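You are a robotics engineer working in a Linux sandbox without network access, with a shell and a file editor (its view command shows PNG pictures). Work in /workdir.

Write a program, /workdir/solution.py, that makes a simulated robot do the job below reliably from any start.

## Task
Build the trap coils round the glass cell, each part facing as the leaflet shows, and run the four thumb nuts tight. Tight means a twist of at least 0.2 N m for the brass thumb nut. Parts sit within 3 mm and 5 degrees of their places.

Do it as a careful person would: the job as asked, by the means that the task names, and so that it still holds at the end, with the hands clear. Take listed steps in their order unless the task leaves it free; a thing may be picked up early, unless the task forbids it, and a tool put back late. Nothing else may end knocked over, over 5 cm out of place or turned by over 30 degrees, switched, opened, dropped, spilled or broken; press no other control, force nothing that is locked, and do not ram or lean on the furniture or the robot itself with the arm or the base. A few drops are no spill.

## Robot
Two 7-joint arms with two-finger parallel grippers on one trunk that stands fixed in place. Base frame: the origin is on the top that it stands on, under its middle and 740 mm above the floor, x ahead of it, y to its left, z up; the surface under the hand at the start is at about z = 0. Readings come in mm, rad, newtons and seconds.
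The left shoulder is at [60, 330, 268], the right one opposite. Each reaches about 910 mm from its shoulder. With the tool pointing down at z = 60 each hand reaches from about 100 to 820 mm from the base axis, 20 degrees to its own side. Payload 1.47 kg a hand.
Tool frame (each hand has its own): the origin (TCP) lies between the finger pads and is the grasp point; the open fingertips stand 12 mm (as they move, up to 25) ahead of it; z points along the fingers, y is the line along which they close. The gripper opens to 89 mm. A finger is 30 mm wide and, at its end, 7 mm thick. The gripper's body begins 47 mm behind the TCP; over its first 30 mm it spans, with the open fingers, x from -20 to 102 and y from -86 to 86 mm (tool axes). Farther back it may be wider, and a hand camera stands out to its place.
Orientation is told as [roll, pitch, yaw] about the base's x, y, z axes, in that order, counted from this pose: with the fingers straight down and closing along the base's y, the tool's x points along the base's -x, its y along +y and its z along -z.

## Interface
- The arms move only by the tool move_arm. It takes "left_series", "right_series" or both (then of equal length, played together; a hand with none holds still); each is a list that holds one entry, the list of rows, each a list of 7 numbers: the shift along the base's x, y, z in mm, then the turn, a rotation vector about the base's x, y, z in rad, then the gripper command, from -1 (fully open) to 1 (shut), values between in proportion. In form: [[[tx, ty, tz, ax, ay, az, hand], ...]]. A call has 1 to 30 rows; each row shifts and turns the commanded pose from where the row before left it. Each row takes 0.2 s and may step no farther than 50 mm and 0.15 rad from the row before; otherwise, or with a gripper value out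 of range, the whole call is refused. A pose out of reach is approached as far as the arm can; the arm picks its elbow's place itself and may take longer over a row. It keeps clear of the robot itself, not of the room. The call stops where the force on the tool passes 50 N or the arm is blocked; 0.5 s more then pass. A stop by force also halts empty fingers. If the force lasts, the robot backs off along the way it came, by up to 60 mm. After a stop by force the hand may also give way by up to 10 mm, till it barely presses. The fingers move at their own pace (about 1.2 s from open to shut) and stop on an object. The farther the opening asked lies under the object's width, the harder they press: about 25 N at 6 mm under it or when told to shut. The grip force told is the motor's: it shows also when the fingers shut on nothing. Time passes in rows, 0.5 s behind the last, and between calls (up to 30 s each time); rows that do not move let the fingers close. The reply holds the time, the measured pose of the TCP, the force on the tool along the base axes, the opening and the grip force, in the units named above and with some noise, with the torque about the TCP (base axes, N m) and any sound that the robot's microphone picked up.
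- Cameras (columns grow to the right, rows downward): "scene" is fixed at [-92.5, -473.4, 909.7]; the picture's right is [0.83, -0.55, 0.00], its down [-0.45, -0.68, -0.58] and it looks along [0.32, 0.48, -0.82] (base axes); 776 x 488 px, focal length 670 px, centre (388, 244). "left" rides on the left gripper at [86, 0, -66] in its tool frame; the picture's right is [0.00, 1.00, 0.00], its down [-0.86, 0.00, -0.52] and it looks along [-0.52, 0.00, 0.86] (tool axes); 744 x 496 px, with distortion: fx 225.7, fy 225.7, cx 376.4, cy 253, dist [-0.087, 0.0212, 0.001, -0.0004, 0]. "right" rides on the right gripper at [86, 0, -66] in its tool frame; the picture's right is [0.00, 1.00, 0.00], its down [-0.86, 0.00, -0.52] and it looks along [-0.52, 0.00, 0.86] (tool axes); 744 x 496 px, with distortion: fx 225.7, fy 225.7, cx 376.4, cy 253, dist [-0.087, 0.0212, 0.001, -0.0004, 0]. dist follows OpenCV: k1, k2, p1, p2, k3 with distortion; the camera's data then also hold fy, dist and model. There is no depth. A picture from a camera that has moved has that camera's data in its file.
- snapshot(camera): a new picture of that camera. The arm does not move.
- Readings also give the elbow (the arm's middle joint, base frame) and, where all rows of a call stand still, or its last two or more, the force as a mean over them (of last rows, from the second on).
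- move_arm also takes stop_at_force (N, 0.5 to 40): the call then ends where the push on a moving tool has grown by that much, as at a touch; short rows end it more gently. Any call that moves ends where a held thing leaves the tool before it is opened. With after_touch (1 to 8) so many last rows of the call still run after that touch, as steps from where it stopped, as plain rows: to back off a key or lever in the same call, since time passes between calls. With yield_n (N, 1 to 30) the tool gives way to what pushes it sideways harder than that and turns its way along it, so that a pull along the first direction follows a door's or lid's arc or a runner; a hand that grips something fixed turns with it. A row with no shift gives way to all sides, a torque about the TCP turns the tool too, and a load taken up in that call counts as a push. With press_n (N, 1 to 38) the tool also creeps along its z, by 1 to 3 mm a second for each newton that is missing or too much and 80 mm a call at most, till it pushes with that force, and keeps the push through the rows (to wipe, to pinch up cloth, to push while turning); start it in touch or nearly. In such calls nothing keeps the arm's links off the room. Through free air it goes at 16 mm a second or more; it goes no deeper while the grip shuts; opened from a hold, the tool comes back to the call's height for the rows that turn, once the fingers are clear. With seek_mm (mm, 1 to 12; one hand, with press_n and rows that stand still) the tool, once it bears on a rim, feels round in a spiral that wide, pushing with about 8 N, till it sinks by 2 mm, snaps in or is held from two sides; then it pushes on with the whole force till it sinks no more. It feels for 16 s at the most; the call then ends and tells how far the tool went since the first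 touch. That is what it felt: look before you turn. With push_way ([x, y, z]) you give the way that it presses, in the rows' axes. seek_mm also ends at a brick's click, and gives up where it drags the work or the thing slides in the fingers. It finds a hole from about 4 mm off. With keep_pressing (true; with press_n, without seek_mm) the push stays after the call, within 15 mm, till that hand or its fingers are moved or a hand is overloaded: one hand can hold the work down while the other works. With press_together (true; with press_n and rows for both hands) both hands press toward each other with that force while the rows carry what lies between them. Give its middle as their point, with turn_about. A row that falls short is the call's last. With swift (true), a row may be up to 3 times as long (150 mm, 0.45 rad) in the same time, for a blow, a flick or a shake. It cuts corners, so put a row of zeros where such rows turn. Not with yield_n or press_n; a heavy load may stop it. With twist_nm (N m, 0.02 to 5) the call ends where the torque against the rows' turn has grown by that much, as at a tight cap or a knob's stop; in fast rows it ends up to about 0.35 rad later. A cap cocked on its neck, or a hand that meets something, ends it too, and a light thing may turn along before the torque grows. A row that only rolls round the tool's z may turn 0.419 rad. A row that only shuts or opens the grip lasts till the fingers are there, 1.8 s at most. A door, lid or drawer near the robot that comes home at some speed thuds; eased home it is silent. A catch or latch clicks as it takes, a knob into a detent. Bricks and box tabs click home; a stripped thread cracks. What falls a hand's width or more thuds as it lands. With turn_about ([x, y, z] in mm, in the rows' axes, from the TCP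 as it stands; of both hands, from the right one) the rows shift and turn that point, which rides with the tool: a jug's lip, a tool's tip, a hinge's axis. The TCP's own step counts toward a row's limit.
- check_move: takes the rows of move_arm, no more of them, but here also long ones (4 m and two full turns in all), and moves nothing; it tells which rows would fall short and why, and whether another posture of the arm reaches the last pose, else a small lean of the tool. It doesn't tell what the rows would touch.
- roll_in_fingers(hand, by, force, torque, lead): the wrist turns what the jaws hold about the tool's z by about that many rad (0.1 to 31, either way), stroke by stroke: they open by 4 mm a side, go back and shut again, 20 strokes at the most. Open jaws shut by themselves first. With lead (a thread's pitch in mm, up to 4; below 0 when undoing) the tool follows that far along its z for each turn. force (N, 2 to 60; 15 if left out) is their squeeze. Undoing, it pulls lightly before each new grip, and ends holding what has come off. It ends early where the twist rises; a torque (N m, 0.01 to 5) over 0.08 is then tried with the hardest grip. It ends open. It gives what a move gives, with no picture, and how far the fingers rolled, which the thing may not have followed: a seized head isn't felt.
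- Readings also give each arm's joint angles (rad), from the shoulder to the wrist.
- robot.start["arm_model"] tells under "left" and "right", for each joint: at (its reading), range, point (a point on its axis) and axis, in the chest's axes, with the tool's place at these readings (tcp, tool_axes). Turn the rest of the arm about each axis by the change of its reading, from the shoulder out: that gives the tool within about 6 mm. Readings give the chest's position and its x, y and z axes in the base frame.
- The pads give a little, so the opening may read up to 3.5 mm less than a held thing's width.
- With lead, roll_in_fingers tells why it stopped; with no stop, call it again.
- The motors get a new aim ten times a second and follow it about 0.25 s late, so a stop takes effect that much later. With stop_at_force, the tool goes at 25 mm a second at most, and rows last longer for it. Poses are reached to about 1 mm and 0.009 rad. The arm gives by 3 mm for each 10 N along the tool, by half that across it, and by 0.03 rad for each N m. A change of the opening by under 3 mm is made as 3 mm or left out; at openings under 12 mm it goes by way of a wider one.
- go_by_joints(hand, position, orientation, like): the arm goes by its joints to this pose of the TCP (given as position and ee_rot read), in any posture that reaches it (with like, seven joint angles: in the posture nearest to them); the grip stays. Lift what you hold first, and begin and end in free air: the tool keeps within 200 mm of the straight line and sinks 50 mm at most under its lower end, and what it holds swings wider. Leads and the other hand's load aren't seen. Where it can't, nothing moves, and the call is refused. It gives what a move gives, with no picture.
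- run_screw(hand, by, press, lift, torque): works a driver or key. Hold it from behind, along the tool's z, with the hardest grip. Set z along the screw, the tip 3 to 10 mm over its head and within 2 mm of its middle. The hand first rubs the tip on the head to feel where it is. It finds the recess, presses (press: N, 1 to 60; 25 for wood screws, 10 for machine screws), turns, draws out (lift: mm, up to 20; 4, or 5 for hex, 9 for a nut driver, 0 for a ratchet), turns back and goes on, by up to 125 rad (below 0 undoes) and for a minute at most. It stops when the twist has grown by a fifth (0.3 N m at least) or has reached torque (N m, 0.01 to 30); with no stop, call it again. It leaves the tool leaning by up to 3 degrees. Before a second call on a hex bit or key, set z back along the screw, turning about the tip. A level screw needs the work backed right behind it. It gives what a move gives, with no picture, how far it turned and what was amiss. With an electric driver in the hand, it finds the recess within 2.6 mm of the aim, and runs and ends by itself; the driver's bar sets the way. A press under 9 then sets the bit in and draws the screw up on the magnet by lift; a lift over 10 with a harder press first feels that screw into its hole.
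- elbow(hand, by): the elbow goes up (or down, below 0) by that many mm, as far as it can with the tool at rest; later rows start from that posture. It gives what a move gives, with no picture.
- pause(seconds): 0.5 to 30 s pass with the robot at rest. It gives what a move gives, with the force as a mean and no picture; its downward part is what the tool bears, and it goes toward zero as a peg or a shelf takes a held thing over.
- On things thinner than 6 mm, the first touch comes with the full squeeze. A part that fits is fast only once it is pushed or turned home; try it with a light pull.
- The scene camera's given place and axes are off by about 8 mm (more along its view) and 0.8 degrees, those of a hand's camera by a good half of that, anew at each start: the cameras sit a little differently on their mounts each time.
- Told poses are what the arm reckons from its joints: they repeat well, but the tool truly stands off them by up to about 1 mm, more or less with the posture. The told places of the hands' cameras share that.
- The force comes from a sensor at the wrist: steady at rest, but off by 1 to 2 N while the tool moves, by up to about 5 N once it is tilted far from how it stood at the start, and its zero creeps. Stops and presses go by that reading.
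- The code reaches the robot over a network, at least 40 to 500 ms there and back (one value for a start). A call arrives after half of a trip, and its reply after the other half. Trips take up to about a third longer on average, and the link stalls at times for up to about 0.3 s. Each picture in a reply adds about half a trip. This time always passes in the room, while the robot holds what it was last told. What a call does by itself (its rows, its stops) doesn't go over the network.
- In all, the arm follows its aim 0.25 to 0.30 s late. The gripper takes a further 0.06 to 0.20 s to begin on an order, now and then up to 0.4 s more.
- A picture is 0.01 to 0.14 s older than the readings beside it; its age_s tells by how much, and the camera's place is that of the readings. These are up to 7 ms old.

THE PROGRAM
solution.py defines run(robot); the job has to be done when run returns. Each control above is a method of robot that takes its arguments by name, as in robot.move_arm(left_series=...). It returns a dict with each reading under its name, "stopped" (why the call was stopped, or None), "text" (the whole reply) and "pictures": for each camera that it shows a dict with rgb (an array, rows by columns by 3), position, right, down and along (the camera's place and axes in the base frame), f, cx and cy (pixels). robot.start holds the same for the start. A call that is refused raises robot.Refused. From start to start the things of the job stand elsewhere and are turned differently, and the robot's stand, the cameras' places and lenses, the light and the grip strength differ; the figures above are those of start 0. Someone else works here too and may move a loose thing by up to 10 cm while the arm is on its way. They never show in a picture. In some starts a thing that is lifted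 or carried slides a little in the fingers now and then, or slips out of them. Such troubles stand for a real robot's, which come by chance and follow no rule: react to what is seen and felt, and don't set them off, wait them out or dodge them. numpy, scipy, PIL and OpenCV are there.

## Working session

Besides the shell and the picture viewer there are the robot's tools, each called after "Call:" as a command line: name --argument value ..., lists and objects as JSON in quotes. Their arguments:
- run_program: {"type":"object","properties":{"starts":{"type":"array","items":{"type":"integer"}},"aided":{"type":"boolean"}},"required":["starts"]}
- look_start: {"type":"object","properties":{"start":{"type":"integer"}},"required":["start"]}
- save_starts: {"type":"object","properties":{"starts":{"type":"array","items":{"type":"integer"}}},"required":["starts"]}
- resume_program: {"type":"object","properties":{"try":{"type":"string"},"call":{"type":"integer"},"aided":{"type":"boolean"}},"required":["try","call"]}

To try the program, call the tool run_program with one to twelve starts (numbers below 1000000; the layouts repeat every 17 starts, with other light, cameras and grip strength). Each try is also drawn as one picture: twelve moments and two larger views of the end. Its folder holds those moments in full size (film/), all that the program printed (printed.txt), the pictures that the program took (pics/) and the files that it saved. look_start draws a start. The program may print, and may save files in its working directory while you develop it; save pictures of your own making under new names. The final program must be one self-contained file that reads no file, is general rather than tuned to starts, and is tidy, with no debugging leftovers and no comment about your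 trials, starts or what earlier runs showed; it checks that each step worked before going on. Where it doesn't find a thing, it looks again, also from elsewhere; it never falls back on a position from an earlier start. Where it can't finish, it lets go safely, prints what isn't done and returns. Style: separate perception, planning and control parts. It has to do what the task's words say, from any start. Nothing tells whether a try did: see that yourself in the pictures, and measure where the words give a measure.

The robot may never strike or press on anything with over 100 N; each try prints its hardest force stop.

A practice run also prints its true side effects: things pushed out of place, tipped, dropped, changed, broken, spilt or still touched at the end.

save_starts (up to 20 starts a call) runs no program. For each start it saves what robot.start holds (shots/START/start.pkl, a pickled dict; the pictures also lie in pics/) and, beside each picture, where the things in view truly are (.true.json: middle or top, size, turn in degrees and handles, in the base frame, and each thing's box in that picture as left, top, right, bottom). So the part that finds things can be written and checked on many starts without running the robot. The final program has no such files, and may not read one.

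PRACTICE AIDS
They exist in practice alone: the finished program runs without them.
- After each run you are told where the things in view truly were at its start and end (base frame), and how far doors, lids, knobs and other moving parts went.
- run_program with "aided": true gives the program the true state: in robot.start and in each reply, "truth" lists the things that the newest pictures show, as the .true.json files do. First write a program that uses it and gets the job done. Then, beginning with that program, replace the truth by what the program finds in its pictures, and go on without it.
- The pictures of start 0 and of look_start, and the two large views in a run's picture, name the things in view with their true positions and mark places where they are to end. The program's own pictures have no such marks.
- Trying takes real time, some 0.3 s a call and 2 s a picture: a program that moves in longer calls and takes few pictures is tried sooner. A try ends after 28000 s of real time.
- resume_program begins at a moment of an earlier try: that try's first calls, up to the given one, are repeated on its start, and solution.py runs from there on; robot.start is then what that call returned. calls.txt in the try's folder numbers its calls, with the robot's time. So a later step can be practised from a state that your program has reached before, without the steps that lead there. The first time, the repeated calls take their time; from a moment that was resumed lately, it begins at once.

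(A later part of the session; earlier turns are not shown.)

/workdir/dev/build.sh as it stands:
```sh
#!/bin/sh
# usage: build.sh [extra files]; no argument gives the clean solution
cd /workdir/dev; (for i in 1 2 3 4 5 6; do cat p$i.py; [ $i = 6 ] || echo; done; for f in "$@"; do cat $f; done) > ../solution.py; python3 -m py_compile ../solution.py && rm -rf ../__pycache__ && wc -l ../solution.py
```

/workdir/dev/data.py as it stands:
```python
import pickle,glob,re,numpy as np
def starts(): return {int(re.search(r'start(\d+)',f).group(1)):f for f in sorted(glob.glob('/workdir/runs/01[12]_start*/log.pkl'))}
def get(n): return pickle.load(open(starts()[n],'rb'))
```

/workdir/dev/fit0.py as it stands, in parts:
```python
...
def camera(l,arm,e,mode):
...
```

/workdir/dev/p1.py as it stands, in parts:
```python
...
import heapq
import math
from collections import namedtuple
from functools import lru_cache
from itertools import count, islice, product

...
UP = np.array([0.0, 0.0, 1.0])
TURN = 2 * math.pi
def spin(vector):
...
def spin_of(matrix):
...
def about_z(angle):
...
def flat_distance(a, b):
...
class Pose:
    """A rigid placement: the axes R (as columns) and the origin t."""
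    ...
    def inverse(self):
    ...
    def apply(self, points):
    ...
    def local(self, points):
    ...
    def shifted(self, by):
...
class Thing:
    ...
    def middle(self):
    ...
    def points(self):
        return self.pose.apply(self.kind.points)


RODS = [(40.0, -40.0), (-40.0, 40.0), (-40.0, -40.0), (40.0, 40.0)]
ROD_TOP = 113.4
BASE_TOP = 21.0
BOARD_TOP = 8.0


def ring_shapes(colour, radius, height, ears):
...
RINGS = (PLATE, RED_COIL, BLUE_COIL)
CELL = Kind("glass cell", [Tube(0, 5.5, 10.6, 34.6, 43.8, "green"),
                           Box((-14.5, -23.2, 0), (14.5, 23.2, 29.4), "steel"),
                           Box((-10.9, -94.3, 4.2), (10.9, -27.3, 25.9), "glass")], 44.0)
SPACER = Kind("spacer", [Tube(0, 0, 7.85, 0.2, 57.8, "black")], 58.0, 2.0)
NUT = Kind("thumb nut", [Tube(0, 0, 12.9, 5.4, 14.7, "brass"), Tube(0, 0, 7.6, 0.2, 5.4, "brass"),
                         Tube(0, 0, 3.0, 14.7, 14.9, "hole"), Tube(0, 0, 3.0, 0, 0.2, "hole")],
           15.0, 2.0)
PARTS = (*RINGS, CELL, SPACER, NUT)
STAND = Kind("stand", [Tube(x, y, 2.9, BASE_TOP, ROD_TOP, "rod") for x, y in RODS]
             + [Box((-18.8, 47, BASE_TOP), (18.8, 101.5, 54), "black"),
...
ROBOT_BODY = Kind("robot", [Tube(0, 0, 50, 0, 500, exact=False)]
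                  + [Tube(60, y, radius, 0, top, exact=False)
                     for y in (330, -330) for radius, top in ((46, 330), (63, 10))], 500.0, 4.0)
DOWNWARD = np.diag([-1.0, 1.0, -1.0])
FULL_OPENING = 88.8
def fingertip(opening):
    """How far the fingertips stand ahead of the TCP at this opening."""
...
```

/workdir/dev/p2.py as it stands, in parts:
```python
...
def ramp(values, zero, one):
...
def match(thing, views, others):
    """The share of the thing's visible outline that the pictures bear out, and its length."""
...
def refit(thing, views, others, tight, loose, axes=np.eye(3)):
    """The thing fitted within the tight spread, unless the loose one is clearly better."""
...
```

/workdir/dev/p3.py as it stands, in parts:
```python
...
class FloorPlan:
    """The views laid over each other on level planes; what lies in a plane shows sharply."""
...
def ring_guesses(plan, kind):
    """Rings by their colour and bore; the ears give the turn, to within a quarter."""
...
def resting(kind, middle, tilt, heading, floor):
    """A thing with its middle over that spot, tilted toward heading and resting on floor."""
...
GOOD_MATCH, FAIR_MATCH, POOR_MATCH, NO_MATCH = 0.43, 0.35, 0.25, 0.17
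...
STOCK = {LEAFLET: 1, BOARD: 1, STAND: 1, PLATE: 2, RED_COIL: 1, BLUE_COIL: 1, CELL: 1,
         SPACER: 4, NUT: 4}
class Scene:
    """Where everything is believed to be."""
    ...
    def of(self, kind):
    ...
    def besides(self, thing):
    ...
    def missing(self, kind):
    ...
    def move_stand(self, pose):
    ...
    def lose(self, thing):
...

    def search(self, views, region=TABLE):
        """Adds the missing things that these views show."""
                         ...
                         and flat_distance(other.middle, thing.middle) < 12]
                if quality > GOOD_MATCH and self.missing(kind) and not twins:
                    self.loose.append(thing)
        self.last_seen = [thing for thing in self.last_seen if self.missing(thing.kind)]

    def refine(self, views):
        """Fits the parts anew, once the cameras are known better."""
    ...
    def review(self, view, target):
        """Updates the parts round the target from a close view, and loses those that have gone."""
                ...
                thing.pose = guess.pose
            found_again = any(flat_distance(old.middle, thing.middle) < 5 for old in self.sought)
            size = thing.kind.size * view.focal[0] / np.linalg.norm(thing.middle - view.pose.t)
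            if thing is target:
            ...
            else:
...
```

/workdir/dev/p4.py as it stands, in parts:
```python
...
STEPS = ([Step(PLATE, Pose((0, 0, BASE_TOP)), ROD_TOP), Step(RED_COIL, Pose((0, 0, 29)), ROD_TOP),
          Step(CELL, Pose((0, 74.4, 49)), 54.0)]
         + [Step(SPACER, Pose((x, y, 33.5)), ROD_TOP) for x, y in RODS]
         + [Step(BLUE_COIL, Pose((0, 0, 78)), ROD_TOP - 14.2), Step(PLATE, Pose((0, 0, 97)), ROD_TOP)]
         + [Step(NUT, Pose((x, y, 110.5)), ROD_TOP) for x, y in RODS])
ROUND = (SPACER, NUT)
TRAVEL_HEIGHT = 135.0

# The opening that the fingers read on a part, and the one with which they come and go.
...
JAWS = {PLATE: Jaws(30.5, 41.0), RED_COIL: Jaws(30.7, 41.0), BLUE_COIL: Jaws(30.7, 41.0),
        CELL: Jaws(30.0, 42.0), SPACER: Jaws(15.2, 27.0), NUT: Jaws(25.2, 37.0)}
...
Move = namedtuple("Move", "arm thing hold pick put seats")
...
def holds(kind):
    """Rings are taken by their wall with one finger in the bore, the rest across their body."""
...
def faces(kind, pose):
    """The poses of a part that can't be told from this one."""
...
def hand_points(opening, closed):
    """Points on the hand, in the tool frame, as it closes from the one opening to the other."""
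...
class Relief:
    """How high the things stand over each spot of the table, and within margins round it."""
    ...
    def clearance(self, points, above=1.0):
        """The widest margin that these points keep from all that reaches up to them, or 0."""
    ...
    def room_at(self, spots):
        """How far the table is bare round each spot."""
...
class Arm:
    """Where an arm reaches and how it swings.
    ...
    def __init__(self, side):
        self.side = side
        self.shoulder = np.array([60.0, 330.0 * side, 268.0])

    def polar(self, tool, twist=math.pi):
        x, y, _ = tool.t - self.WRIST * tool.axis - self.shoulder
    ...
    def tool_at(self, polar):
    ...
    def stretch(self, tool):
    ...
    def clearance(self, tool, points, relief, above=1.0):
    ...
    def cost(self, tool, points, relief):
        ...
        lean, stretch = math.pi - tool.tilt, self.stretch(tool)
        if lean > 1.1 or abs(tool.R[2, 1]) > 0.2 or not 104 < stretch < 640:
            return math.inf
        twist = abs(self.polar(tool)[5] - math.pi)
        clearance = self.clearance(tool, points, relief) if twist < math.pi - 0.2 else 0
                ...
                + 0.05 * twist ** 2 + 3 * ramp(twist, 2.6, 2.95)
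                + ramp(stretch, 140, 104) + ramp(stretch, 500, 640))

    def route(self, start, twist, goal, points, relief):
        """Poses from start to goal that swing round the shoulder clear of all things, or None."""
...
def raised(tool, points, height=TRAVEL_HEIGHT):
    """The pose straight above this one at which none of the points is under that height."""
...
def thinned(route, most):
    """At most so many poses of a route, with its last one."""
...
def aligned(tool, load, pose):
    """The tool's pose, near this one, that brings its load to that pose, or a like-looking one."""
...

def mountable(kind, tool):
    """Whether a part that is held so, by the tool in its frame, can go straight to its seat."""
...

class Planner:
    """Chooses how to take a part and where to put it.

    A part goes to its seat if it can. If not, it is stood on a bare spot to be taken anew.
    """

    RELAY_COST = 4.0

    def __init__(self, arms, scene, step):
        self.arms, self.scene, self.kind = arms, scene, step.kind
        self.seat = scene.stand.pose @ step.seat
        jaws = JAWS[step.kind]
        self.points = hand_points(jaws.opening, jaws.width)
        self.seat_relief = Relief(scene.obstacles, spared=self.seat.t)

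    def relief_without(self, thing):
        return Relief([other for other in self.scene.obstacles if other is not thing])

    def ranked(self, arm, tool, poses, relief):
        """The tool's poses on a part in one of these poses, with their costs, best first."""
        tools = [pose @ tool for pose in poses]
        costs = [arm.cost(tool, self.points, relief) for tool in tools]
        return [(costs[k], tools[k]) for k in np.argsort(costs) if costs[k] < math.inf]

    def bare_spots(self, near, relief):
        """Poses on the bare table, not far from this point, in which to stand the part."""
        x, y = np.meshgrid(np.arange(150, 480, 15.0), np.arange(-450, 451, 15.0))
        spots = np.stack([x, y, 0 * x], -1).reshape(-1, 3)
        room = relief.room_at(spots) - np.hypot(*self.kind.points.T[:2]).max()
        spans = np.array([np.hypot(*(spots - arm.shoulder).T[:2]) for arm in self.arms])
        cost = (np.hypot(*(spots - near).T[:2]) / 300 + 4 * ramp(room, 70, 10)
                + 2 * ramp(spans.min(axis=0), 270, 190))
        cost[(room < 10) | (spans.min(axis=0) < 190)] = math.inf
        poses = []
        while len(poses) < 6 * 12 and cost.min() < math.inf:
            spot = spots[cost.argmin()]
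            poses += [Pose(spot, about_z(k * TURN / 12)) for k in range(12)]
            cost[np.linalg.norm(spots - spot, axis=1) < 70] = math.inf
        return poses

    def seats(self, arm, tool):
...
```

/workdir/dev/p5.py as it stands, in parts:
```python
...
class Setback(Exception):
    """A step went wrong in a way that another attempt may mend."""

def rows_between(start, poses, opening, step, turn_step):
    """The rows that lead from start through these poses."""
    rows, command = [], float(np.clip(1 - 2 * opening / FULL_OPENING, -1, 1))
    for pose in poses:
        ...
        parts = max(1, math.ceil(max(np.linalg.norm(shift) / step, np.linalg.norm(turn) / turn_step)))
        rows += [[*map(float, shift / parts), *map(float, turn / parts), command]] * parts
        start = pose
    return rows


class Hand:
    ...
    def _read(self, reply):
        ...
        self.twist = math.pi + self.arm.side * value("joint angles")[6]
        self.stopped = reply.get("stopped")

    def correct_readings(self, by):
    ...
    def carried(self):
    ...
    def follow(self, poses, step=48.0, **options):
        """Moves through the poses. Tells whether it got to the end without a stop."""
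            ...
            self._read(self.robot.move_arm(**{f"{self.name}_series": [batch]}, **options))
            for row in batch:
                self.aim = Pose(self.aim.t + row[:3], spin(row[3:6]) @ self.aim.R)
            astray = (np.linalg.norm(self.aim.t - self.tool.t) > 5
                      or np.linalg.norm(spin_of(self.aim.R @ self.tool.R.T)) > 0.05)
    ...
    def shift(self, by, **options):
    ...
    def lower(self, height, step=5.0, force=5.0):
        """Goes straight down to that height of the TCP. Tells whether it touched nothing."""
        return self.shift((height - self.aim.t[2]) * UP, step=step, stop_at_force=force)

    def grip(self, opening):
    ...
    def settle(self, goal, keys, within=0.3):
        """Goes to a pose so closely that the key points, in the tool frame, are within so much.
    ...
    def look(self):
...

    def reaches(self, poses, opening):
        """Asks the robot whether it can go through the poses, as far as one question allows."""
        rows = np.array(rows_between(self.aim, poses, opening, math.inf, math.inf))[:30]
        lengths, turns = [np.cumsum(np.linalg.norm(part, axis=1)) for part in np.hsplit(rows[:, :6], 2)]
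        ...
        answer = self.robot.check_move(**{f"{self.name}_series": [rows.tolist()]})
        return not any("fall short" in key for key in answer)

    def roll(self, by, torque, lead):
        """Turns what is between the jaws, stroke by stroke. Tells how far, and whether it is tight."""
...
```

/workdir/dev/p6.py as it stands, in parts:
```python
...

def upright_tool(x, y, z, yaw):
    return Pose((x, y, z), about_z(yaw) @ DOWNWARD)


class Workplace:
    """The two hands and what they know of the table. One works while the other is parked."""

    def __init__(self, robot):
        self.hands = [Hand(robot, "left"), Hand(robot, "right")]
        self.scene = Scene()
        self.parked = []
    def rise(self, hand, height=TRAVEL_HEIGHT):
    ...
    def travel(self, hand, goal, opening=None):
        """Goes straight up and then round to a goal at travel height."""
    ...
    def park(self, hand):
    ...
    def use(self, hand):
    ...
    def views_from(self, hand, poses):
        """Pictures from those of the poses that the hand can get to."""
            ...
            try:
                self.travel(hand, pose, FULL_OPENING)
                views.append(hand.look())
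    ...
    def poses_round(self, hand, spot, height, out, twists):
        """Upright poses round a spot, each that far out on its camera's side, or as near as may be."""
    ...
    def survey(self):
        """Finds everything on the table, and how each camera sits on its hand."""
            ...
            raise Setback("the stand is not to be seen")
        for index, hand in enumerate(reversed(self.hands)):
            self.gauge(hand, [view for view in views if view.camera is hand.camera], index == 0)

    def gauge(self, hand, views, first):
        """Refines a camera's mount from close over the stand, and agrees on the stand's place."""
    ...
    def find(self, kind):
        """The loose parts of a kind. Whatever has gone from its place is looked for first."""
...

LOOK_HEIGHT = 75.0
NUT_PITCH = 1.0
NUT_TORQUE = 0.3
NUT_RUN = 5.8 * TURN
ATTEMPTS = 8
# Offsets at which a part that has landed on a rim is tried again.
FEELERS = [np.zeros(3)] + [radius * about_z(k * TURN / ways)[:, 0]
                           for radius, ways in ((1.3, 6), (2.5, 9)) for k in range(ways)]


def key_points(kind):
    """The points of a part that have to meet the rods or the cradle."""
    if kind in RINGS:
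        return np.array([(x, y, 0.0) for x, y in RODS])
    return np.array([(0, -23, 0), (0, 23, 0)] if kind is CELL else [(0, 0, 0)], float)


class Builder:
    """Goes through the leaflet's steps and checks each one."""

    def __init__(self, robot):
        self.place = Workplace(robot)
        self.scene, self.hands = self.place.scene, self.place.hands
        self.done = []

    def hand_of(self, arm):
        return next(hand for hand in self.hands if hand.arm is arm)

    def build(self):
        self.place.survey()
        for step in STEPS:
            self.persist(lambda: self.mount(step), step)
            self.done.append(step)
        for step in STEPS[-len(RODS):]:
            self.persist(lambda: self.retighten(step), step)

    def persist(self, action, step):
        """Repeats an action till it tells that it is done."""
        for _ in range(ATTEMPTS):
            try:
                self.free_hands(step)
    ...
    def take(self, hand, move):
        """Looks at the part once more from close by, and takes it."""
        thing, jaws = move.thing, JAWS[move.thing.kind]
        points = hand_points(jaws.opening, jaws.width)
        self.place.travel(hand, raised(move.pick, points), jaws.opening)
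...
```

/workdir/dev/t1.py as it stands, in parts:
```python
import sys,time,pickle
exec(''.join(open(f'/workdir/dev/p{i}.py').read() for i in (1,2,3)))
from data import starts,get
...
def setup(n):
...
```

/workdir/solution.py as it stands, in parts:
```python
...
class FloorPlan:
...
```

```bash
cd /workdir/dev; python3 - <<'EOF'
def sub(f, old, new):
    s = open(f).read(); assert s.count(old) == 1, (f, s.count(old), old); open(f, 'w').write(s.replace(old, new))

sub('p3.py', '''                if quality > GOOD_MATCH and self.missing(kind) and not twins:
''', '''                doubt = 0.06 * self.losses(thing) * (kind in ROUND)
                if quality > GOOD_MATCH + doubt and self.missing(kind) and not twins:
''')
sub('p3.py', '''            found_again = any(flat_distance(old.middle, thing.middle) < 5 for old in self.sought)
''', '''            found_again = self.losses(thing) > 0
''')
sub('p3.py', '''    def search(self, views''', '''    def losses(self, thing):
        """How often such a thing has been given up at this very place."""
        return sum(old.kind is thing.kind and flat_distance(old.middle, thing.middle) < 5
                   for old in self.sought)

    def search(self, views''')
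sub('p1.py', "PARTS = (*RINGS, CELL, SPACER, NUT)\n", "ROUND = (SPACER, NUT)\nPARTS = (*RINGS, CELL, *ROUND)\n")
sub('p4.py', "ROUND = (SPACER, NUT)\n", "")

# ---- p4
sub('p4.py', '''        self.shoulder = np.array([60.0, 330.0 * side, 268.0])
''', '''        self.shoulder = np.array([60.0, 330.0 * side, 268.0])
        self.failures = []
''')
sub('p4.py', '''        if lean > 1.1 or abs(tool.R[2, 1]) > 0.2 or not 104 < stretch < 640:
            return math.inf
''', '''        apart = min(flat_distance(tool.t - back * tool.axis, self.shoulder * [1, -1, 1]) + spare
                    for back, spare in ((self.WRIST, 0), (120, 30)))
        if lean > 1.1 or abs(tool.R[2, 1]) > 0.2 or not 104 < stretch < 640 or apart < 140:
            return math.inf
''')
sub('p4.py', '''                + ramp(stretch, 140, 104) + ramp(stretch, 500, 640))
''', '''                + ramp(stretch, 140, 104) + ramp(stretch, 500, 640) + 6 * ramp(apart, 225, 160)
                + self.misgivings(tool))

    def misgivings(self, tool):
        """The cost of being like the poses that have failed before."""
        return sum(0.4 + 8 * ramp(np.linalg.norm(spin_of(tool.R @ failed.R.T)), 0.45, 0.1)
                   for failed in self.failures if np.linalg.norm(tool.t - failed.t) < 35)
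''')
s = open('p4.py').read()
s = s[:s.index('class Planner:')] + '''class Planner:
    """Chooses how to take a part and where to put it.

    A part goes to its seat if it can. If not, it is stood on a bare spot to be taken anew.
    """

    RELAY_COST = 4.0

    def __init__(self, arms, scene, kind):
        self.arms, self.scene, self.kind = arms, scene, kind
        self.points = hand_points(JAWS[kind].opening, JAWS[kind].width)

    def ranked(self, arm, tool, poses, relief):
        """The tool's poses on a part in one of these poses, with their costs, best first."""
        tools = [pose @ tool for pose in poses]
        costs = [arm.cost(tool, self.points, relief) for tool in tools]
        return [(costs[k], tools[k]) for k in np.argsort(costs) if costs[k] < math.inf]

    def bare_spots(self, near, relief):
        """Spots on the bare table, not far from this point, on which to stand the part."""
        x, y = np.meshgrid(np.arange(150, 480, 15.0), np.arange(-450, 451, 15.0))
        spots = np.stack([x, y, 0 * x], -1).reshape(-1, 3)
        room = relief.room_at(spots) - np.hypot(*self.kind.points.T[:2]).max()
        spans = np.array([np.hypot(*(spots - arm.shoulder).T[:2]) for arm in self.arms])
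        cost = (np.hypot(*(spots - near).T[:2]) / 300 + 4 * ramp(room, 70, 10)
                + 2 * ramp(spans.min(axis=0), 270, 190))
        cost[(room < 10) | (spans.min(axis=0) < 190)] = math.inf
        chosen = []
        while len(chosen) < 6 and cost.min() < math.inf:
            chosen.append(spots[cost.argmin()])
            cost[np.linalg.norm(spots - chosen[-1], axis=1) < 70] = math.inf
        return chosen

    def relays(self, arm, tool, spots, relief):
        """The tool's poses for standing the part on one of the spots, with their costs."""
        turns = [about_z(k * TURN / 12) for k in range(12)]
        return sorted(((cost + 0.3 * rank, put) for rank, spot in enumerate(spots) for cost, put
                       in self.ranked(arm, tool, [Pose(spot, turn) for turn in turns], relief)),
                      key=lambda item: item[0])

    def best_move(self, things, seat):
        """The best way to take one of these parts toward the seat, or None."""
        seat_relief = Relief(self.scene.obstacles, spared=seat.t)
        queue, order = [], count()
        for thing in things:
            relief = Relief(self.scene.besides(thing))
            spots = self.bare_spots(thing.middle, relief)
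            for arm, hold in product(self.arms, holds(self.kind)):
                task = arm, thing, hold.tool, relief
                queue.append((hold.cost + self.RELAY_COST, next(order), (*task, spots)))
                if thing.pose.tilt < 0.1 and mountable(self.kind, hold.tool):
                    queue.append((hold.cost, next(order), (*task, None)))
        heapq.heapify(queue)
        while queue:
            cost, _, task = heapq.heappop(queue)
            if isinstance(task, Move):
                return task
            arm, thing, tool, relief, spots = task
            picks = self.ranked(arm, tool, faces(self.kind, thing.pose), relief)
            if picks:
                puts = (self.ranked(arm, tool, faces(self.kind, seat), seat_relief) if spots is None
                        else self.relays(arm, tool, spots, relief))
                if puts:
                    move = Move(arm, thing, tool, picks[0][1], puts[0][1], spots is None)
                    heapq.heappush(queue, (cost + picks[0][0] + puts[0][0], next(order), move))
        return None

    def best_reach(self, nut):
        """The arm and the upright pose with which to work on a nut that is on its rod."""
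        relief = Relief(self.scene.besides(nut), spared=nut.pose.t)
        tool = min(holds(NUT), key=lambda hold: hold.cost).tool
        ways = [(cost + 0.5 * (arm.polar(pose)[5] - math.pi) ** 2, arm, pose) for arm in self.arms
                for cost, pose in self.ranked(arm, tool, faces(NUT, nut.pose), relief)]
        return min(ways, key=lambda way: way[0])[1:] if ways else None
'''
open('p4.py', 'w').write(s)

# ---- p5
sub('p5.py', '''    """The rows that lead from start through these poses."""
''', '''    """The rows that lead from start through these poses, in the steps that the robot counts in."""
''')
sub('p5.py', '''        rows += [[*map(float, shift / parts), *map(float, turn / parts), command]] * parts
        start = pose
    return rows
''', '''        shares = np.linspace(0, 1, parts + 1)[:, None]
        totals = np.hstack([np.round(shares * shift, 1), np.round(shares * turn, 3)])
        rows += [[*change, command] for change in np.diff(totals, axis=0).round(3).tolist()]
        start = after(start, totals[-1])
    return rows
''')
sub('p5.py', '''def rows_between(''', '''def after(pose, row):
    return Pose(pose.t + row[:3], spin(row[3:6]) @ pose.R)


def rows_between(''')
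sub('p5.py', '''        self.stopped = reply.get("stopped")
''', '''        self.stopped = reply.get("stopped") or next((key for key in reply if "out of reach" in key), None)
''')
sub('p5.py', '''            for row in batch:
                self.aim = Pose(self.aim.t + row[:3], spin(row[3:6]) @ self.aim.R)
''', '''            self.aim = reduce(after, batch, self.aim)
''')
sub('p1.py', "from functools import lru_cache\nfrom itertools import count, islice, product", "from functools import lru_cache, reduce\nfrom itertools import count, product")
sub('p1.py', "import math\n", "import math\nimport re\n")
sub('p5.py', '''        return self.shift((height - self.aim.t[2]) * UP, step=step, stop_at_force=force)
''', '''        line = self.aim
        free = self.shift((height - line.t[2]) * UP, step=step, stop_at_force=force)
        if self.stopped and flat_distance(line.t, self.tool.t) < 2:
            self.aim = line.shifted((self.tool.t[2] - line.t[2]) * UP)
        return free
''')
sub('p5.py', '''    def reaches(self, poses, opening):
        """Asks the robot whether it can go through the poses, as far as one question allows."""
''', '''    def reach(self, poses, opening):
        """Asks the robot how many of the poses it can go through, as far as one question allows."""
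''')
sub('p5.py', '''        return not any("fall short" in key for key in answer)
''', '''        short = [re.search(r"\\d+", text) for key, text in answer.items() if "fall short" in key]
        return int(short[0].group()) - 1 if short else len(poses)
''')
EOF
python3 - <<'EOF'
s = open('/workdir/dev/p6.py').read()
def sub(old, new):
    global s
    assert s.count(old) == 1, (s.count(old), old); s = s.replace(old, new)
sub("self.travel(hand, pose, FULL_OPENING)", "self.travel(hand, pose, None if hand.load else FULL_OPENING)")
sub('''        for index, hand in enumerate(reversed(self.hands)):
            self.gauge(hand, [view for view in views if view.camera is hand.camera], index == 0)
''', '''        for index, hand in enumerate(reversed(self.hands)):
            self.gauge(hand, [view for view in views if view.camera is hand.camera], index == 0)
        self.scene.refine(views)
''')
s = s[:s.index('LOOK_HEIGHT = 75.0')] + '''LOOK_HEIGHT = 75.0
NUT_PITCH = 1.0
NUT_TORQUE = 0.3
NUT_RUN = (NUT_RESTING - NUT_TIGHT) / NUT_PITCH * TURN
ATTEMPTS = 8
# Offsets at which a part that has landed on a rim is tried again.
FEELERS = [np.zeros(3)] + [radius * about_z(k * TURN / ways)[:, 0]
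                           for radius, ways in ((1.3, 6), (2.5, 9)) for k in range(ways)]


def key_points(kind):
    """The points of a part that have to meet the rods or the cradle."""
    if kind in RINGS:
        return np.array([(x, y, 0.0) for x, y in RODS])
    return np.array([(0, -23, 0), (0, 23, 0)] if kind is CELL else [(0, 0, 0)], float)


def sits(part, seat):
    """Whether a part is on its seat. A nut may be anywhere along its thread."""
    off = part.pose.t - seat.t
    below = NUT_RESTING - NUT_TIGHT if part.kind is NUT else 0.0
    turned = part.pose.tilt if part.kind in ROUND else np.linalg.norm(spin_of(part.pose.R @ seat.R.T))
    return math.hypot(off[0], off[1], max(off[2], -off[2] - below, 0)) < 3 and turned < 0.085


class Builder:
    """Goes through the leaflet's steps and checks each one."""

    def __init__(self, robot):
        self.robot, self.place = robot, Workplace(robot)
        self.scene, self.hands = self.place.scene, self.place.hands
        self.tight = []

    def planner(self, kind):
        return Planner([hand.arm for hand in self.hands], self.scene, kind)

    def hand_of(self, arm):
        return next(hand for hand in self.hands if hand.arm is arm)

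    def build(self):
        self.place.survey()
        for step in STEPS:
            self.persist(self.mount, step)
        for nut in self.scene.mounted[-len(RODS):]:
            self.persist(self.tighten, nut)
            self.tight.append(nut)

    def undone(self):
        mounting = [f"mounting a {step.kind.name}" for step in STEPS[len(self.scene.mounted):]]
        return mounting + [f"making sure that {len(RODS) - len(self.tight)} of the nuts are tight"]

    def persist(self, action, subject):
        """Repeats an action till it tells that it is done."""
        for _ in range(ATTEMPTS):
            try:
                self.free_hands()
                if action(subject):
                    return
            except (Setback, self.robot.Refused) as setback:
                print(f"{subject.kind.name.capitalize()}: {setback}.")
        raise Setback(f"all attempts with a {subject.kind.name} failed")

    def mount(self, step):
        """Takes a part for this step. Tells whether it went to its seat."""
        things = self.place.find(step.kind)
        if not things:
            raise Setback("none is to be seen")
        move = self.choose(things, step)
        hand = self.hand_of(move.arm)
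        self.take(hand, move)
        if not move.seats:
            self.set_down(hand, move.put)
            return False
        self.insert(hand, step, self.present(hand, step, move.put))
        if step.kind is NUT:
            self.run_down(hand, self.scene.stand.pose.apply(step.seat.t))
        self.let_go(hand, JAWS[step.kind].opening)
        self.confirm(hand, step)
        return True

    def choose(self, things, step):
        """The best move for which there are clear routes and which the robot says it can make."""
        planner, opening = self.planner(step.kind), JAWS[step.kind].opening
        for _ in range(15):
            move = planner.best_move(things, self.scene.stand.pose @ step.seat)
            if move is None:
                break
            hand = self.hand_of(move.arm)
            self.place.use(hand)
            self.place.rise(hand)
            laden = np.vstack([planner.points, move.hold.local(step.kind.points)])
            lifted = raised(move.pick, laden)
            fetch = self.place.route(hand, raised(move.pick, planner.points), opening)
            bring = fetch and hand.arm.route(lifted, math.pi, raised(move.put, laden), laden,
                                             Relief(self.scene.besides(move.thing)))
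            if not bring:
                hand.arm.failures.append(move.pick)
                continue
            fetch, bring = thinned(fetch, 12) + [move.pick, lifted], thinned(bring, 12) + [move.put]
            reached = hand.reach(fetch + bring, opening)
            if reached == len(fetch + bring):
                return move
            hand.arm.failures.append(move.pick if reached < len(fetch) + len(bring) / 2 else move.put)
        raise Setback("there is no way to take it")

    def take(self, hand, move):
        """Looks at the part once more from close by, and takes it."""
        thing, jaws = move.thing, JAWS[move.thing.kind]
        try:
            pick = self.approach(hand, move)
            self.close_on(hand, thing, pick)
        except Setback:
            if thing in self.scene.loose or self.scene.losses(thing):
                hand.arm.failures.append(move.pick)
            raise
        self.scene.loose.remove(thing)
        held = hand.tool.inverse() @ thing.pose
        held.t[1] = move.hold.inverse().t[1]
        hand.load = Thing(thing.kind, held)
        self.place.rise(hand)
        self.check_grip(hand)

    def approach(self, hand, move):
        """Goes over the part and looks. Gives the tool's pose for taking it."""
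        thing, jaws = move.thing, JAWS[move.thing.kind]
        points = hand_points(jaws.opening, jaws.width)
        self.place.travel(hand, raised(move.pick, points), jaws.opening)
        if not hand.lower(raised(move.pick, points, max(LOOK_HEIGHT, thing.top + 15)).t[2]):
            self.scene.lose(thing)
            raise Setback("something is in the hand's way")
        thing.pose = move.pick @ move.hold.inverse()
        self.scene.review(hand.look(), thing)
        if any(lost not in self.scene.sought for lost in self.scene.last_seen):
            raise Setback("things are no longer where they were")
        pick = thing.pose @ move.hold
        if not hand.arm.clearance(pick, points, Relief(self.scene.besides(thing))):
            raise Setback("there is no room for the fingers")
        return pick

    def close_on(self, hand, thing, pick):
        jaws = JAWS[thing.kind]
        tips = np.array([(x, 0, fingertip(jaws.width)) for x in (-15, 15)])
        hand.settle(raised(pick, hand_points(jaws.opening, jaws.width), thing.top + 3), tips, 0.4)
        if hand.lower(pick.t[2] + 3):
            hand.lower(pick.t[2], step=1.5)
        if hand.tool.t[2] > pick.t[2] + 2:
            self.scene.lose(thing)
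            raise Setback("the fingers came down on something")
        hand.grip(0.0)
        if abs(hand.opening - jaws.width) > 5:
            hand.grip(jaws.opening)
            self.scene.lose(thing)
            raise Setback("the fingers didn't close on it")

    def check_grip(self, hand):
        if hand.load is not None and not hand.holding:
            self.scene.last_seen.append(resting(hand.load.kind, hand.carried.middle, 0, 0, 0))
            hand.load = None
            raise Setback("it slipped out of the fingers")

    def carry(self, hand, put):
        """Brings the load over that pose and measures how it lies in the fingers."""
        try:
            self.place.travel(hand, raised(put, hand.points()))
        finally:
            self.check_grip(hand)
        view = hand.look()
        self.check_grip(hand)
        depth = 0.1 if hand.load.kind in ROUND else 2.0
        part, quality = refit(hand.carried, [view], [], (2, 0.3, depth, 0.003, 0.003, 0.03),
                              (10, 1, 10, 0.03, 0.3, 0.1), hand.tool.R)
        if quality > POOR_MATCH:
            hand.load.pose = hand.tool.inverse() @ part.pose
        return view, quality

    def present(self, hand, step, put):
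        """Holds the load over its seat and measures both. Gives the tool's pose for seating it."""
        view, quality = self.carry(hand, put)
        scene, jaws = self.scene, JAWS[step.kind]
        stand, shown = refit(scene.stand, [view], scene.things + [hand.carried],
                             (0.06, 0.06, 0, 0, 0, 0.001), (10, 10, 0, 0, 0, 0.1))
        if shown > POOR_MATCH:
            scene.move_stand(stand.pose)
        seat = scene.stand.pose @ step.seat
        put = aligned(hand.tool, hand.load, seat)
        if (quality < POOR_MATCH or not mountable(step.kind, hand.load.pose.inverse())
                or not hand.arm.clearance(put, hand_points(jaws.opening, jaws.width),
                                          Relief(scene.obstacles, spared=seat.t), -0.5)):
            raise Setback("it has shifted in the fingers")
        return put

    def insert(self, hand, step, put):
        """Feels the load onto the rods or into the cradle, and slides it down to its seat."""
        keys = hand.load.pose.apply(key_points(step.kind))
        seated = put.t[2]
        entry = seated + step.entry - step.seat.t[2]
        for offset in FEELERS:
            hand.settle(put.shifted(offset + (entry + 3 - seated) * UP), keys)
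            self.check_grip(hand)
            hand.lower(max(entry - 6, seated - 2), step=1.5, force=4.0)
            self.check_grip(hand)
            if hand.tool.t[2] < entry - 1.3:
                break
            hand.shift(4 * UP)
        else:
            raise Setback("it doesn't go on")
        for _ in range(4):
            if hand.tool.t[2] > seated + 6:
                hand.lower(seated + 4, force=7.0)
            if seated + 1.2 < hand.tool.t[2] <= seated + 8:
                hand.lower(seated - 2, step=1.5, force=4.0)
            if hand.tool.t[2] < seated + 2.5 or not hand.holding:
                return
            hand.shift(np.append(np.clip(0.15 * hand.force[:2], -1, 1), 2.0))
        if hand.tool.t[2] > min(seated + 12, entry - 4):
            raise Setback("it sticks on its way down")

    def run_down(self, hand, foot):
        """Screws down the nut between the jaws, whose underside is at foot.

        Tells how far it was turned and whether it got tight.
        """
        rolled = 0.0
        while rolled < 1.8 * NUT_RUN:
            more, tight = hand.roll(2 * TURN, NUT_TORQUE, NUT_PITCH)
            rolled += more
            if tight or hand.stopped or more < 1:
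                return rolled, tight
            height = max(foot[2] - NUT_PITCH * rolled / TURN, NUT_TIGHT)
            hand.settle(on_nut(foot[0], foot[1], height, hand.tool.yaw + math.pi), [(0, 0, 20)])
        return rolled, False

    def let_go(self, hand, opening):
        hand.grip(opening)
        hand.load = None
        self.place.rise(hand)

    def inspect(self, hand, part, good):
        """Measures a part that the hand has just left, from more sides if it doesn't seem good."""
        hand.shift(25 * UP)
        views, others = [hand.look()], self.scene.besides(part)
        spreads = (1, 1, 3 if part.kind is NUT else 0.3, 0, 0, 0.02), (5, 5, 10, 0.1, 0.1, 0.1)
        seen, quality = refit(part, views, others, *spreads)
        if quality < FAIR_MATCH or not good(seen):
            poses = self.place.poses_round(hand, part.pose.t * [1, 1, 0], 190.0, 30.0, (1.1, 3.1, 5.2))
            seen, quality = refit(part, views + self.place.views_from(hand, poses), others, *spreads)
        return seen, quality

    def confirm(self, hand, step):
        """Checks in a picture that the part sits on its seat."""
        seat = self.scene.stand.pose @ step.seat
        guess = Thing(step.kind, Pose((*seat.t[:2], NUT_TIGHT)) if step.kind is NUT else seat)
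        part, quality = self.inspect(hand, guess, lambda seen: sits(seen, seat))
        if quality < NO_MATCH:
            self.scene.last_seen.append(resting(step.kind, part.middle, 0, 0, 0))
            raise Setback("it is not on its seat")
        if not sits(part, seat):
            self.scene.loose.append(part)
            raise Setback("it doesn't sit right")
        if step.kind is NUT:
            guess.pose.t[2] = max(part.pose.t[2], NUT_TIGHT)
        self.scene.mounted.append(guess)

    def tighten(self, nut):
        """Tries a nut once more, now that all are on. Tells whether it is down and tight."""
        way = self.planner(NUT).best_reach(nut)
        if way is None:
            raise Setback("there is no way to get at it")
        hand, tool = self.hand_of(way[0]), way[1]
        opening = JAWS[NUT].opening
        try:
            self.place.travel(hand, raised(tool, hand.points(opening)), opening)
        except Setback:
            hand.arm.failures.append(tool)
            raise
        hand.settle(tool.shifted(12 * UP), [(0, 0, 20)])
        if not hand.lower(tool.t[2], step=1.5):
            raise Setback("the fingers came down on something")
        _, tight = self.run_down(hand, nut.pose.t)
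        self.let_go(hand, opening)
        nut.pose.t[2] = NUT_TIGHT
        seen, quality = self.inspect(hand, nut, lambda seen: seen.pose.t[2] < NUT_TIGHT + 2)
        nut.pose.t[2] = max(seen.pose.t[2], NUT_TIGHT)
        return tight and quality > NO_MATCH and nut.pose.t[2] < NUT_TIGHT + 2.5

    def set_down(self, hand, put):
        """Stands the load on the table and lets it go."""
        kind = hand.load.kind
        spot = put @ hand.load.pose
        spot = Pose(spot.t * [1, 1, 0], about_z(spot.yaw))
        self.carry(hand, put)
        put = aligned(hand.tool, hand.load, spot)
        hand.follow([raised(put, hand.points())])
        if hand.lower(put.t[2] + 8):
            hand.lower(put.t[2] - 4, step=1.5, force=3.0)
        self.check_grip(hand)
        self.scene.loose.append(resting(kind, hand.carried.middle, 0, spot.yaw, 0))
        self.let_go(hand, JAWS[kind].opening)

    def free_hands(self):
        """Puts down on a bare spot whatever a hand still holds."""
        for hand in self.hands:
            self.check_grip(hand)
            if hand.load is not None:
                self.place.rise(hand)
                planner, relief = self.planner(hand.load.kind), Relief(self.scene.obstacles)
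                puts = planner.relays(hand.arm, hand.load.pose.inverse().shifted(3 * UP),
                                      planner.bare_spots(hand.tool.t, relief), relief)
                if not puts:
                    raise Setback("there is no place to put it down")
                hand.arm.failures.append(puts[0][1])
                self.set_down(hand, puts[0][1])

    def stand_back(self):
        """Leaves the hands empty and clear of the work, whatever has gone before."""
        with suppress(Setback, self.robot.Refused):
            self.free_hands()
        for hand in sorted(self.hands, key=lambda hand: hand in self.place.parked):
            with suppress(Setback, self.robot.Refused):
                if hand.holding:
                    hand.lower(hand.tool.t[2] - hand.carried.points[:, 2].min() - 4, force=4.0)
                    self.let_go(hand, JAWS[hand.load.kind].opening)
                self.place.park(hand)


def run(robot):
    builder = Builder(robot)
    try:
        builder.build()
        print("The trap coils are built and the four thumb nuts are tight.")
    except (Setback, robot.Refused) as reason:
        print(f"Not finished, since {reason}. Not done: {', '.join(builder.undone())}.")
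    finally:
        builder.stand_back()
'''
open('/workdir/dev/p6.py', 'w').write(s)
def subf(f, old, new):
    t = open('/workdir/dev/'+f).read(); assert t.count(old) == 1, (f, t.count(old), old); open('/workdir/dev/'+f, 'w').write(t.replace(old, new))
subf('p1.py', "from collections import namedtuple\n", "from collections import namedtuple\nfrom contextlib import suppress\n")
subf('p1.py', '''        return self.pose.apply(self.kind.points)
''', '''        return self.pose.apply(self.kind.points)

    @property
    def top(self):
        return self.points[:, 2].max()
''')
subf('p1.py', "BOARD_TOP = 8.0\n", "BOARD_TOP = 8.0\nNUT_RESTING, NUT_TIGHT = 110.5, 105.0\n")
subf('p4.py', "Pose((x, y, 110.5))", "Pose((x, y, NUT_RESTING))")
subf('p4.py', '''def mountable(''', '''def upright_tool(x, y, z, yaw):
    return Pose((x, y, z), about_z(yaw) @ DOWNWARD)


def on_nut(x, y, z, yaw):
    """The upright tool on a nut whose underside is at that point."""
    return upright_tool(x, y, z + 5 + fingertip(JAWS[NUT].width), yaw)


def mountable(''')
subf('p6.py', '''def upright_tool(x, y, z, yaw):
    return Pose((x, y, z), about_z(yaw) @ DOWNWARD)


''', '')
subf('p4.py', "        tool = min(holds(NUT), key=lambda hold: hold.cost).tool\n", "")
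subf('p4.py', "self.ranked(arm, tool, faces(NUT, nut.pose), relief)]", "self.ranked(arm, on_nut(0, 0, 0, 0), faces(NUT, nut.pose), relief)]")
subf('p6.py', "        thing, jaws = move.thing, JAWS[move.thing.kind]\n        try:", "        thing = move.thing\n        try:")
EOF
cd /workdir/dev; cat > dbg.py <<'EOF'


# ---- debug hooks (development only)
import pickle, time, functools, sys, os, resource
np.set_printoptions(precision=2, suppress=True, linewidth=200)
_LOG = open('log.txt', 'w'); _ST = {'clock': 0.0, 'n': 0, 'calls': 0, 'truth': None}
def _say(*a): print(f"{_ST['clock']:7.1f} c{_ST['calls']}", *a, file=_LOG, flush=True)
def _wrap(cls, name, after=None, before=None):
    f = getattr(cls, name) if cls else globals()[name]
    @functools.wraps(f)
    def g(*a, **k):
        b = before(*a, **k) if before else None
        r = f(*a, **k)
        if after: after(r, b, *a, **k)
        return r
    setattr(cls, name, g) if cls else globals().__setitem__(name, g)
_print = print
def print(*a, **k):
    if 'file' not in k: _say('PRINT', *a); a = (f"{_ST['clock']:.0f}",) + a
    _print(*a, **k)
class _Robot:
    def __init__(s, r): s.r = r; s.start = r.start; s.Refused = r.Refused
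    def __getattr__(s, n):
        def call(**k):
            try: rep = getattr(s.r, n)(**k)
            except s.r.Refused as e: _say('REFUSED', n, e); raise
            _ST['calls'] += 1; _ST['clock'] = rep.get('clock', _ST['clock']); _ST['rep'] = rep
            if n == 'snapshot': _ST['pic'] = rep['pictures'][k['camera']]; _ST['truth'] = rep.get('truth')
            if n == 'check_move' and any('fall' in x for x in rep): _say('CHECK', [v[:150] for x, v in rep.items() if 'fall' in x])
            if n != 'snapshot' and n != 'check_move':
                odd = {x: v for x, v in rep.items() if ('reach' in x or not x.startswith(('left', 'right', 'chest', 'stopped'))) and x not in ('arm_model', 'truth', 'clock', 'text', 'pictures', 'taken', 'fingers rolled', 'strokes') and not (x.startswith('touch') and 'stop_at_force' in k)}
                st = rep.get('stopped')
                if odd or (st and not ('stop_at_force' in k and 'touch' in st) and 'torque asked' not in st): _say('  ODD', n, st, odd)
            return rep
        return call
def _state(h): return f"{h.name[0]} p{h.tool.t} F{h.force} w{h.opening} tw{h.twist:.2f}" + (' STOP' if h.stopped else '')
def _look(v, b, h):
    p = dict(_ST['pic']); p['rgb'] = cv2.imencode('.png', p['rgb'])[1]; v.index = _ST['n']; _ST['n'] += 1
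    os.makedirs('views', exist_ok=True)
    sc = _ST['b'].scene
    pickle.dump(dict(pic=p, name=h.name, tool=(h.tool.t, h.tool.R), opening=h.opening, corr=(h.camera.correction.t, h.camera.correction.R), shift=h.camera.shift,
                     load=h.load and (h.load.kind.name, h.load.pose.t, h.load.pose.R), loose=[(t.kind.name, t.pose.t, t.pose.R) for t in sc.loose],
                     mounted=[(t.kind.name, t.pose.t, t.pose.R) for t in sc.mounted], truth=_ST['truth'], clock=_ST['clock']), open(f'views/{v.index}.pkl', 'wb'))
    _say(f'  view {v.index}', _state(h))
_wrap(Hand, 'look', _look)
_wrap(Hand, 'lower', lambda r, b, h, z, **k: _say(f'  lower {z:.1f}', _state(h)))
_wrap(Hand, 'grip', lambda r, b, h, w: _say(f'  grip {w}', _state(h)))
_wrap(Hand, 'roll', lambda r, b, h, *a: _say('  roll', r, _state(h), 'tilt', round(math.pi - h.tool.tilt, 3)))
_wrap(Hand, 'settle', lambda r, b, h, goal, keys, *a: _say('  settle', _ST['calls'] - b, f"miss {np.hypot(*(goal.apply(keys) - h.tool.apply(keys)).T[:2]).max():.2f}", _state(h)), lambda *a: _ST['calls'])
def _refit(r, b, thing, views, others, tight, loose, axes=None):
    ax = thing.pose.R if axes is None else axes
    _say(f'  refit {sys._getframe(2).f_code.co_name} {thing.kind.name} q{r[1]:.2f} d{(r[0].pose.t - thing.pose.t) @ ax} r{spin_of(r[0].pose.R @ thing.pose.R.T) @ ax * 1000}')
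_wrap(None, 'refit', _refit)
def _review(r, b, sc, view, target):
    _say('  review', ' | '.join(f"{'*' if t is target else ''}{t.kind.name} {'LOST' if t not in sc.loose else (t.middle - m)[:2]} q{match(t, [view], sc.things)[0]:.2f}" for t, m in b if flat_distance(m, target.middle) < 160))
_wrap(Scene, 'review', _review, lambda sc, *a: [(t, t.middle) for t in sc.loose if t.kind in JAWS])
def _search(r, b, sc, views, *a):
    _say('SEARCH', [v.index for v in views], 'MISSING', [k.name for k in STOCK if sc.missing(k)], ' | '.join(f"{t.kind.name} {t.middle.round()} t{math.degrees(t.pose.tilt):.0f}" for t in sc.loose if t not in b))
_wrap(Scene, 'search', _search, lambda sc, *a: list(sc.loose))
_wrap(Workplace, 'gauge', lambda r, b, w, h, *a: _say('GAUGE', h.name, h.camera.correction.t, spin_of(h.camera.correction.R) * 1000, 'shift', h.camera.shift, 'offset', h.offset, 'stand', w.scene.stand.pose.t, math.degrees(w.scene.stand.pose.yaw)))
_wrap(Builder, 'choose', lambda m, b, *a: _say('MOVE', m.thing.kind.name, m.thing.middle, 'arm', m.arm.side, 'seat' if m.seats else f'relay {m.put.t}', 'lean', round(180 - math.degrees(m.pick.tilt)), round(180 - math.degrees(m.put.tilt)), f'twist {m.arm.polar(m.pick)[5]:.1f} {m.arm.polar(m.put)[5]:.1f} D{m.arm.stretch(m.pick):.0f}'))
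_wrap(Builder, 'insert', None, lambda b, h, step, put: _say(f'INSERT {step.kind.name} seated {put.t} entry {put.t[2] + step.entry - step.seat.t[2]:.1f}'))
_wrap(Builder, 'run_down', lambda r, b, *a: _say('RUNDOWN', sys._getframe(2).f_code.co_name, r))
_wrap(Builder, '__init__', lambda r, b, s, robot: _ST.update(b=s))
_run = run
def run(robot):
    cv2.setNumThreads(1)
    _run(_Robot(robot))
    _say('END cpu', round(time.process_time()), 'rss', resource.getrusage(resource.RUSAGE_SELF).ru_maxrss // 1024)
EOF
cat > t7.py <<'EOF'
import sys,time,pickle,resource
exec(''.join(open(f'/workdir/dev/p{i}.py').read() for i in (1,2,3,4)))
np.set_printoptions(precision=0,suppress=True,linewidth=170)
K={k.name:k for k in (*STOCK,ROBOT_BODY)}
def scene(n):
    s=Scene(); s.loose=[Thing(K[a],Pose(t,R)) for a,t,R in pickle.load(open(f'/tmp/scene{n}.pkl','rb')) if a!='robot']; return s
def play(s):
    arms=[Arm(1),Arm(-1)]; out=[]; cur={a:a.tool_at([340,.65*a.side,300,0,0,3.14]) for a in arms}
    for step in STEPS:
        seat=s.stand.pose@step.seat
        for att in range(5):
            P=Planner(arms,s,step.kind); m=P.best_move(s.of(step.kind),seat)
            if m is None: out.append(f'NONE {step.kind.name} {[t.middle for t in s.of(step.kind)]}'); s.loose.remove(s.of(step.kind)[0]); s.mounted.append(Thing(step.kind,seat)); break
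            rel=Relief(s.besides(m.thing)); hold=m.hold.inverse(); end=Thing(step.kind,m.put@hold); seated=m.seats
            a=m.arm; pts=np.vstack([P.points,hold.apply(step.kind.points)])
            r1=a.route(cur[a],3.14,raised(m.pick,P.points),P.points,Relief(s.things)); r2=a.route(raised(m.pick,pts),3.14,raised(m.put,pts),pts,rel); cur[a]=raised(m.put,pts)
            c=[a.clearance(m.pick,P.points,rel),a.clearance(m.put,P.points,Relief(s.obstacles,spared=seat.t) if seated else rel)]; l=[round(180-math.degrees(p.tilt)) for p in (m.pick,m.put)]
            if not seated or min(c)<4 or max(l)>0 or not r1 or not r2: out.append(f"{step.kind.name} {m.thing.middle} {'L' if a.side>0 else 'R'} clear{c} lean{l} D{a.stretch(m.pick):.0f} {'' if seated else 'RELAY '+str(end.middle)+' t%d'%math.degrees(end.pose.tilt)} {'' if r1 and r2 else 'NOROUTE'+str((bool(r1),bool(r2)))}")
            s.loose.remove(m.thing)
            if seated: s.mounted.append(Thing(step.kind,seat)); break
            s.loose.append(end)
        else: out.append('LOOP '+step.kind.name)
    for nut in s.mounted[-4:]:
        nut.pose.t[2]=NUT_TIGHT
        if Planner(arms,s,NUT).best_reach(nut) is None: out.append('NO REACH')
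    return out
if __name__=='__main__':
  for n in [int(a) for a in sys.argv[1:]]:
    t0=time.time(); out=play(scene(n))
    print(n,f'{time.time()-t0:.0f}s'); [print('    ',o) for o in out]
EOF
export OMP_NUM_THREADS=1; (python3 t7.py 0 1 2 3 4 5 6 7 > /tmp/a.txt & python3 t7.py 8 9 10 11 12 13 14 16 > /tmp/b.txt; wait); cat /tmp/a.txt /tmp/b.txt; sh build.sh dbg.py
```

```text
0 7s
     spacer [ 399. -336.    8.] R clear[16, 16] lean[60, 30] D364 RELAY [ 405. -375.   29.] t0 
     copper plate [ 79. 188.   4.] L clear[16, 16] lean[10, 10] D117  
     thumb nut [ 235. -307.   10.] R clear[8, 16] lean[43, 0] D144 RELAY [ 330. -390.    8.] t0 
1 6s
     thumb nut [  90. -225.    8.] R clear[8, 16] lean[15, 15] D107 RELAY [150. -75.   8.] t0 
2 5s
     spacer [ 217. -307.   37.] R clear[16, 16] lean[15, 15] D164  
     spacer [ 273. -424.    7.] R clear[8, 16] lean[59, 30] D233 RELAY [ 420. -390.   29.] t0 
3 6s
     thumb nut [ 164. -299.    8.] R clear[8, 16] lean[15, 15] D108 RELAY [ 330. -375.    8.] t0 
4 6s
     thumb nut [ 128. -226.    8.] R clear[16, 16] lean[15, 15] D122 RELAY [ 210. -105.    8.] t0 
5 10s
     spacer [ 176. -236.   29.] R clear[16, 8] lean[15, 15] D153  
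     thumb nut [ 135. -431.    8.] R clear[16, 16] lean[15, 15] D122 RELAY [ 330. -300.    8.] t0 
     thumb nut [ 397. -381.    8.] R clear[4, 16] lean[0, 0] D264 RELAY [ 390. -300.    8.] t0 
6 8s
     thumb nut [ 196. -290.    8.] R clear[16, 16] lean[15, 15] D139 RELAY [ 330. -390.    8.] t0 
     thumb nut [ 454. -243.   10.] R clear[8, 16] lean[28, 15] D462 RELAY [ 435. -105.    8.] t0 
7 4s
     glass cell [118. 166.  22.] L clear[16, 16] lean[15, 15] D163  
8 8s
     thumb nut [ 170. -221.    8.] R clear[16, 16] lean[15, 15] D145 RELAY [150. -75.   8.] t0 
     thumb nut [  91. -232.    8.] R clear[16, 16] lean[30, 30] D168 RELAY [150. -75.   7.] t0 
9 8s
     spacer [ 156. -313.   29.] R clear[16, 8] lean[30, 30] D170  
     copper plate [160. 227.   4.] L clear[16, 16] lean[10, 10] D120  
10 6s
     spacer [ 133. -406.   29.] R clear[16, 16] lean[15, 15] D121  
11 4s
     glass cell [219. 315.  22.] L clear[16, 16] lean[30, 30] D123  
12 7s
     glass cell [190. 437.  22.] L clear[16, 16] lean[15, 15] D128  
     spacer [ 217. -300.   29.] R clear[16, 8] lean[15, 15] D164  
     thumb nut [ 293. -160.   11.] L clear[8, 16] lean[43, 0] D335 RELAY [300. -75.   8.] t0 
13 8s
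     spacer [ 203. -253.   29.] L clear[16, 16] lean[15, 15] D493  
     spacer [ 485. -294.    8.] R clear[16, 16] lean[30, 60] D500 RELAY [ 465. -420.   29.] t0 
     thumb nut [87. -9.  8.] L clear[16, 16] lean[15, 15] D293 RELAY [150. -15.   8.] t0 
14 5s
     thumb nut [ 125. -435.    8.] R clear[16, 16] lean[15, 15] D120 RELAY [ 330. -300.    8.] t0 
16 7s
     spacer [ -10. -237.   29.] R clear[16, 8] lean[15, 15] D124  NOROUTE(False, False)
     thumb nut [ 359. -329.    8.] R clear[2, 16] lean[0, 0] D223  
     thumb nut [   5. -188.    8.] R clear[16, 16] lean[15, 15] D148 RELAY [ 240. -120.    8.] t0 
1924 ../solution.py
```

```bash
cd /workdir/dev; python3 - <<'EOF'
s=open('t7.py').read()
s=s.replace("for att in range(5):","for att in range(25):")
s=s.replace("            s.loose.remove(m.thing)\n","            if not r1 or not r2: a.failures.append(m.pick); continue\n            s.loose.remove(m.thing)\n")
s=s.replace("D{a.stretch(m.pick):.0f}","D{a.stretch(m.pick):.0f} {a.polar(m.pick)*[1,57,1,57,57,57]}")
open('t7.py','w').write(s)
EOF
python3 t7.py 16
```

```text
16 15s
     spacer [ -10. -237.   29.] R clear[16, 8] lean[15, 15] D124 [185. 124.  64.   0. -15. 175.]  NOROUTE(False, False)
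     spacer [ -10. -237.   29.] R clear[8, 8] lean[15, 15] D121 [182. 135.  64.   0. -15. 193.]  NOROUTE(False, False)
     spacer [ -10. -237.   29.] R clear[16, 16] lean[15, 15] D122 [186. 112.  59.   0. -15. 157.]  
     thumb nut [ 359. -329.    8.] R clear[2, 16] lean[0, 0] D223 [299.   0.  28.   0.   0. 179.]  
     thumb nut [   5. -188.    8.] R clear[16, 16] lean[15, 15] D148 [220. 113.  29.   0. -15. 185.] RELAY [ 240. -120.    8.] t0 
```

```bash
cd /workdir/dev; cat > /tmp/mem.py <<'EOF'
import sys; sys.path.insert(0,'/workdir/dev')
from t1 import *
import resource
L,TT,cams,V=setup(13); S=[v for v in V if v.tag=='survey']; del V
r=lambda: resource.getrusage(resource.RUSAGE_SELF).ru_maxrss//1024
print(r()); plan=FloorPlan(S); print(r()); G=[g for k in RINGS for g in ring_guesses(plan,k)]; print(r())
del plan
s=Scene(); s.search(S); print(r())
EOF
python3 /tmp/mem.py
```

```text
205
207
272
356
```

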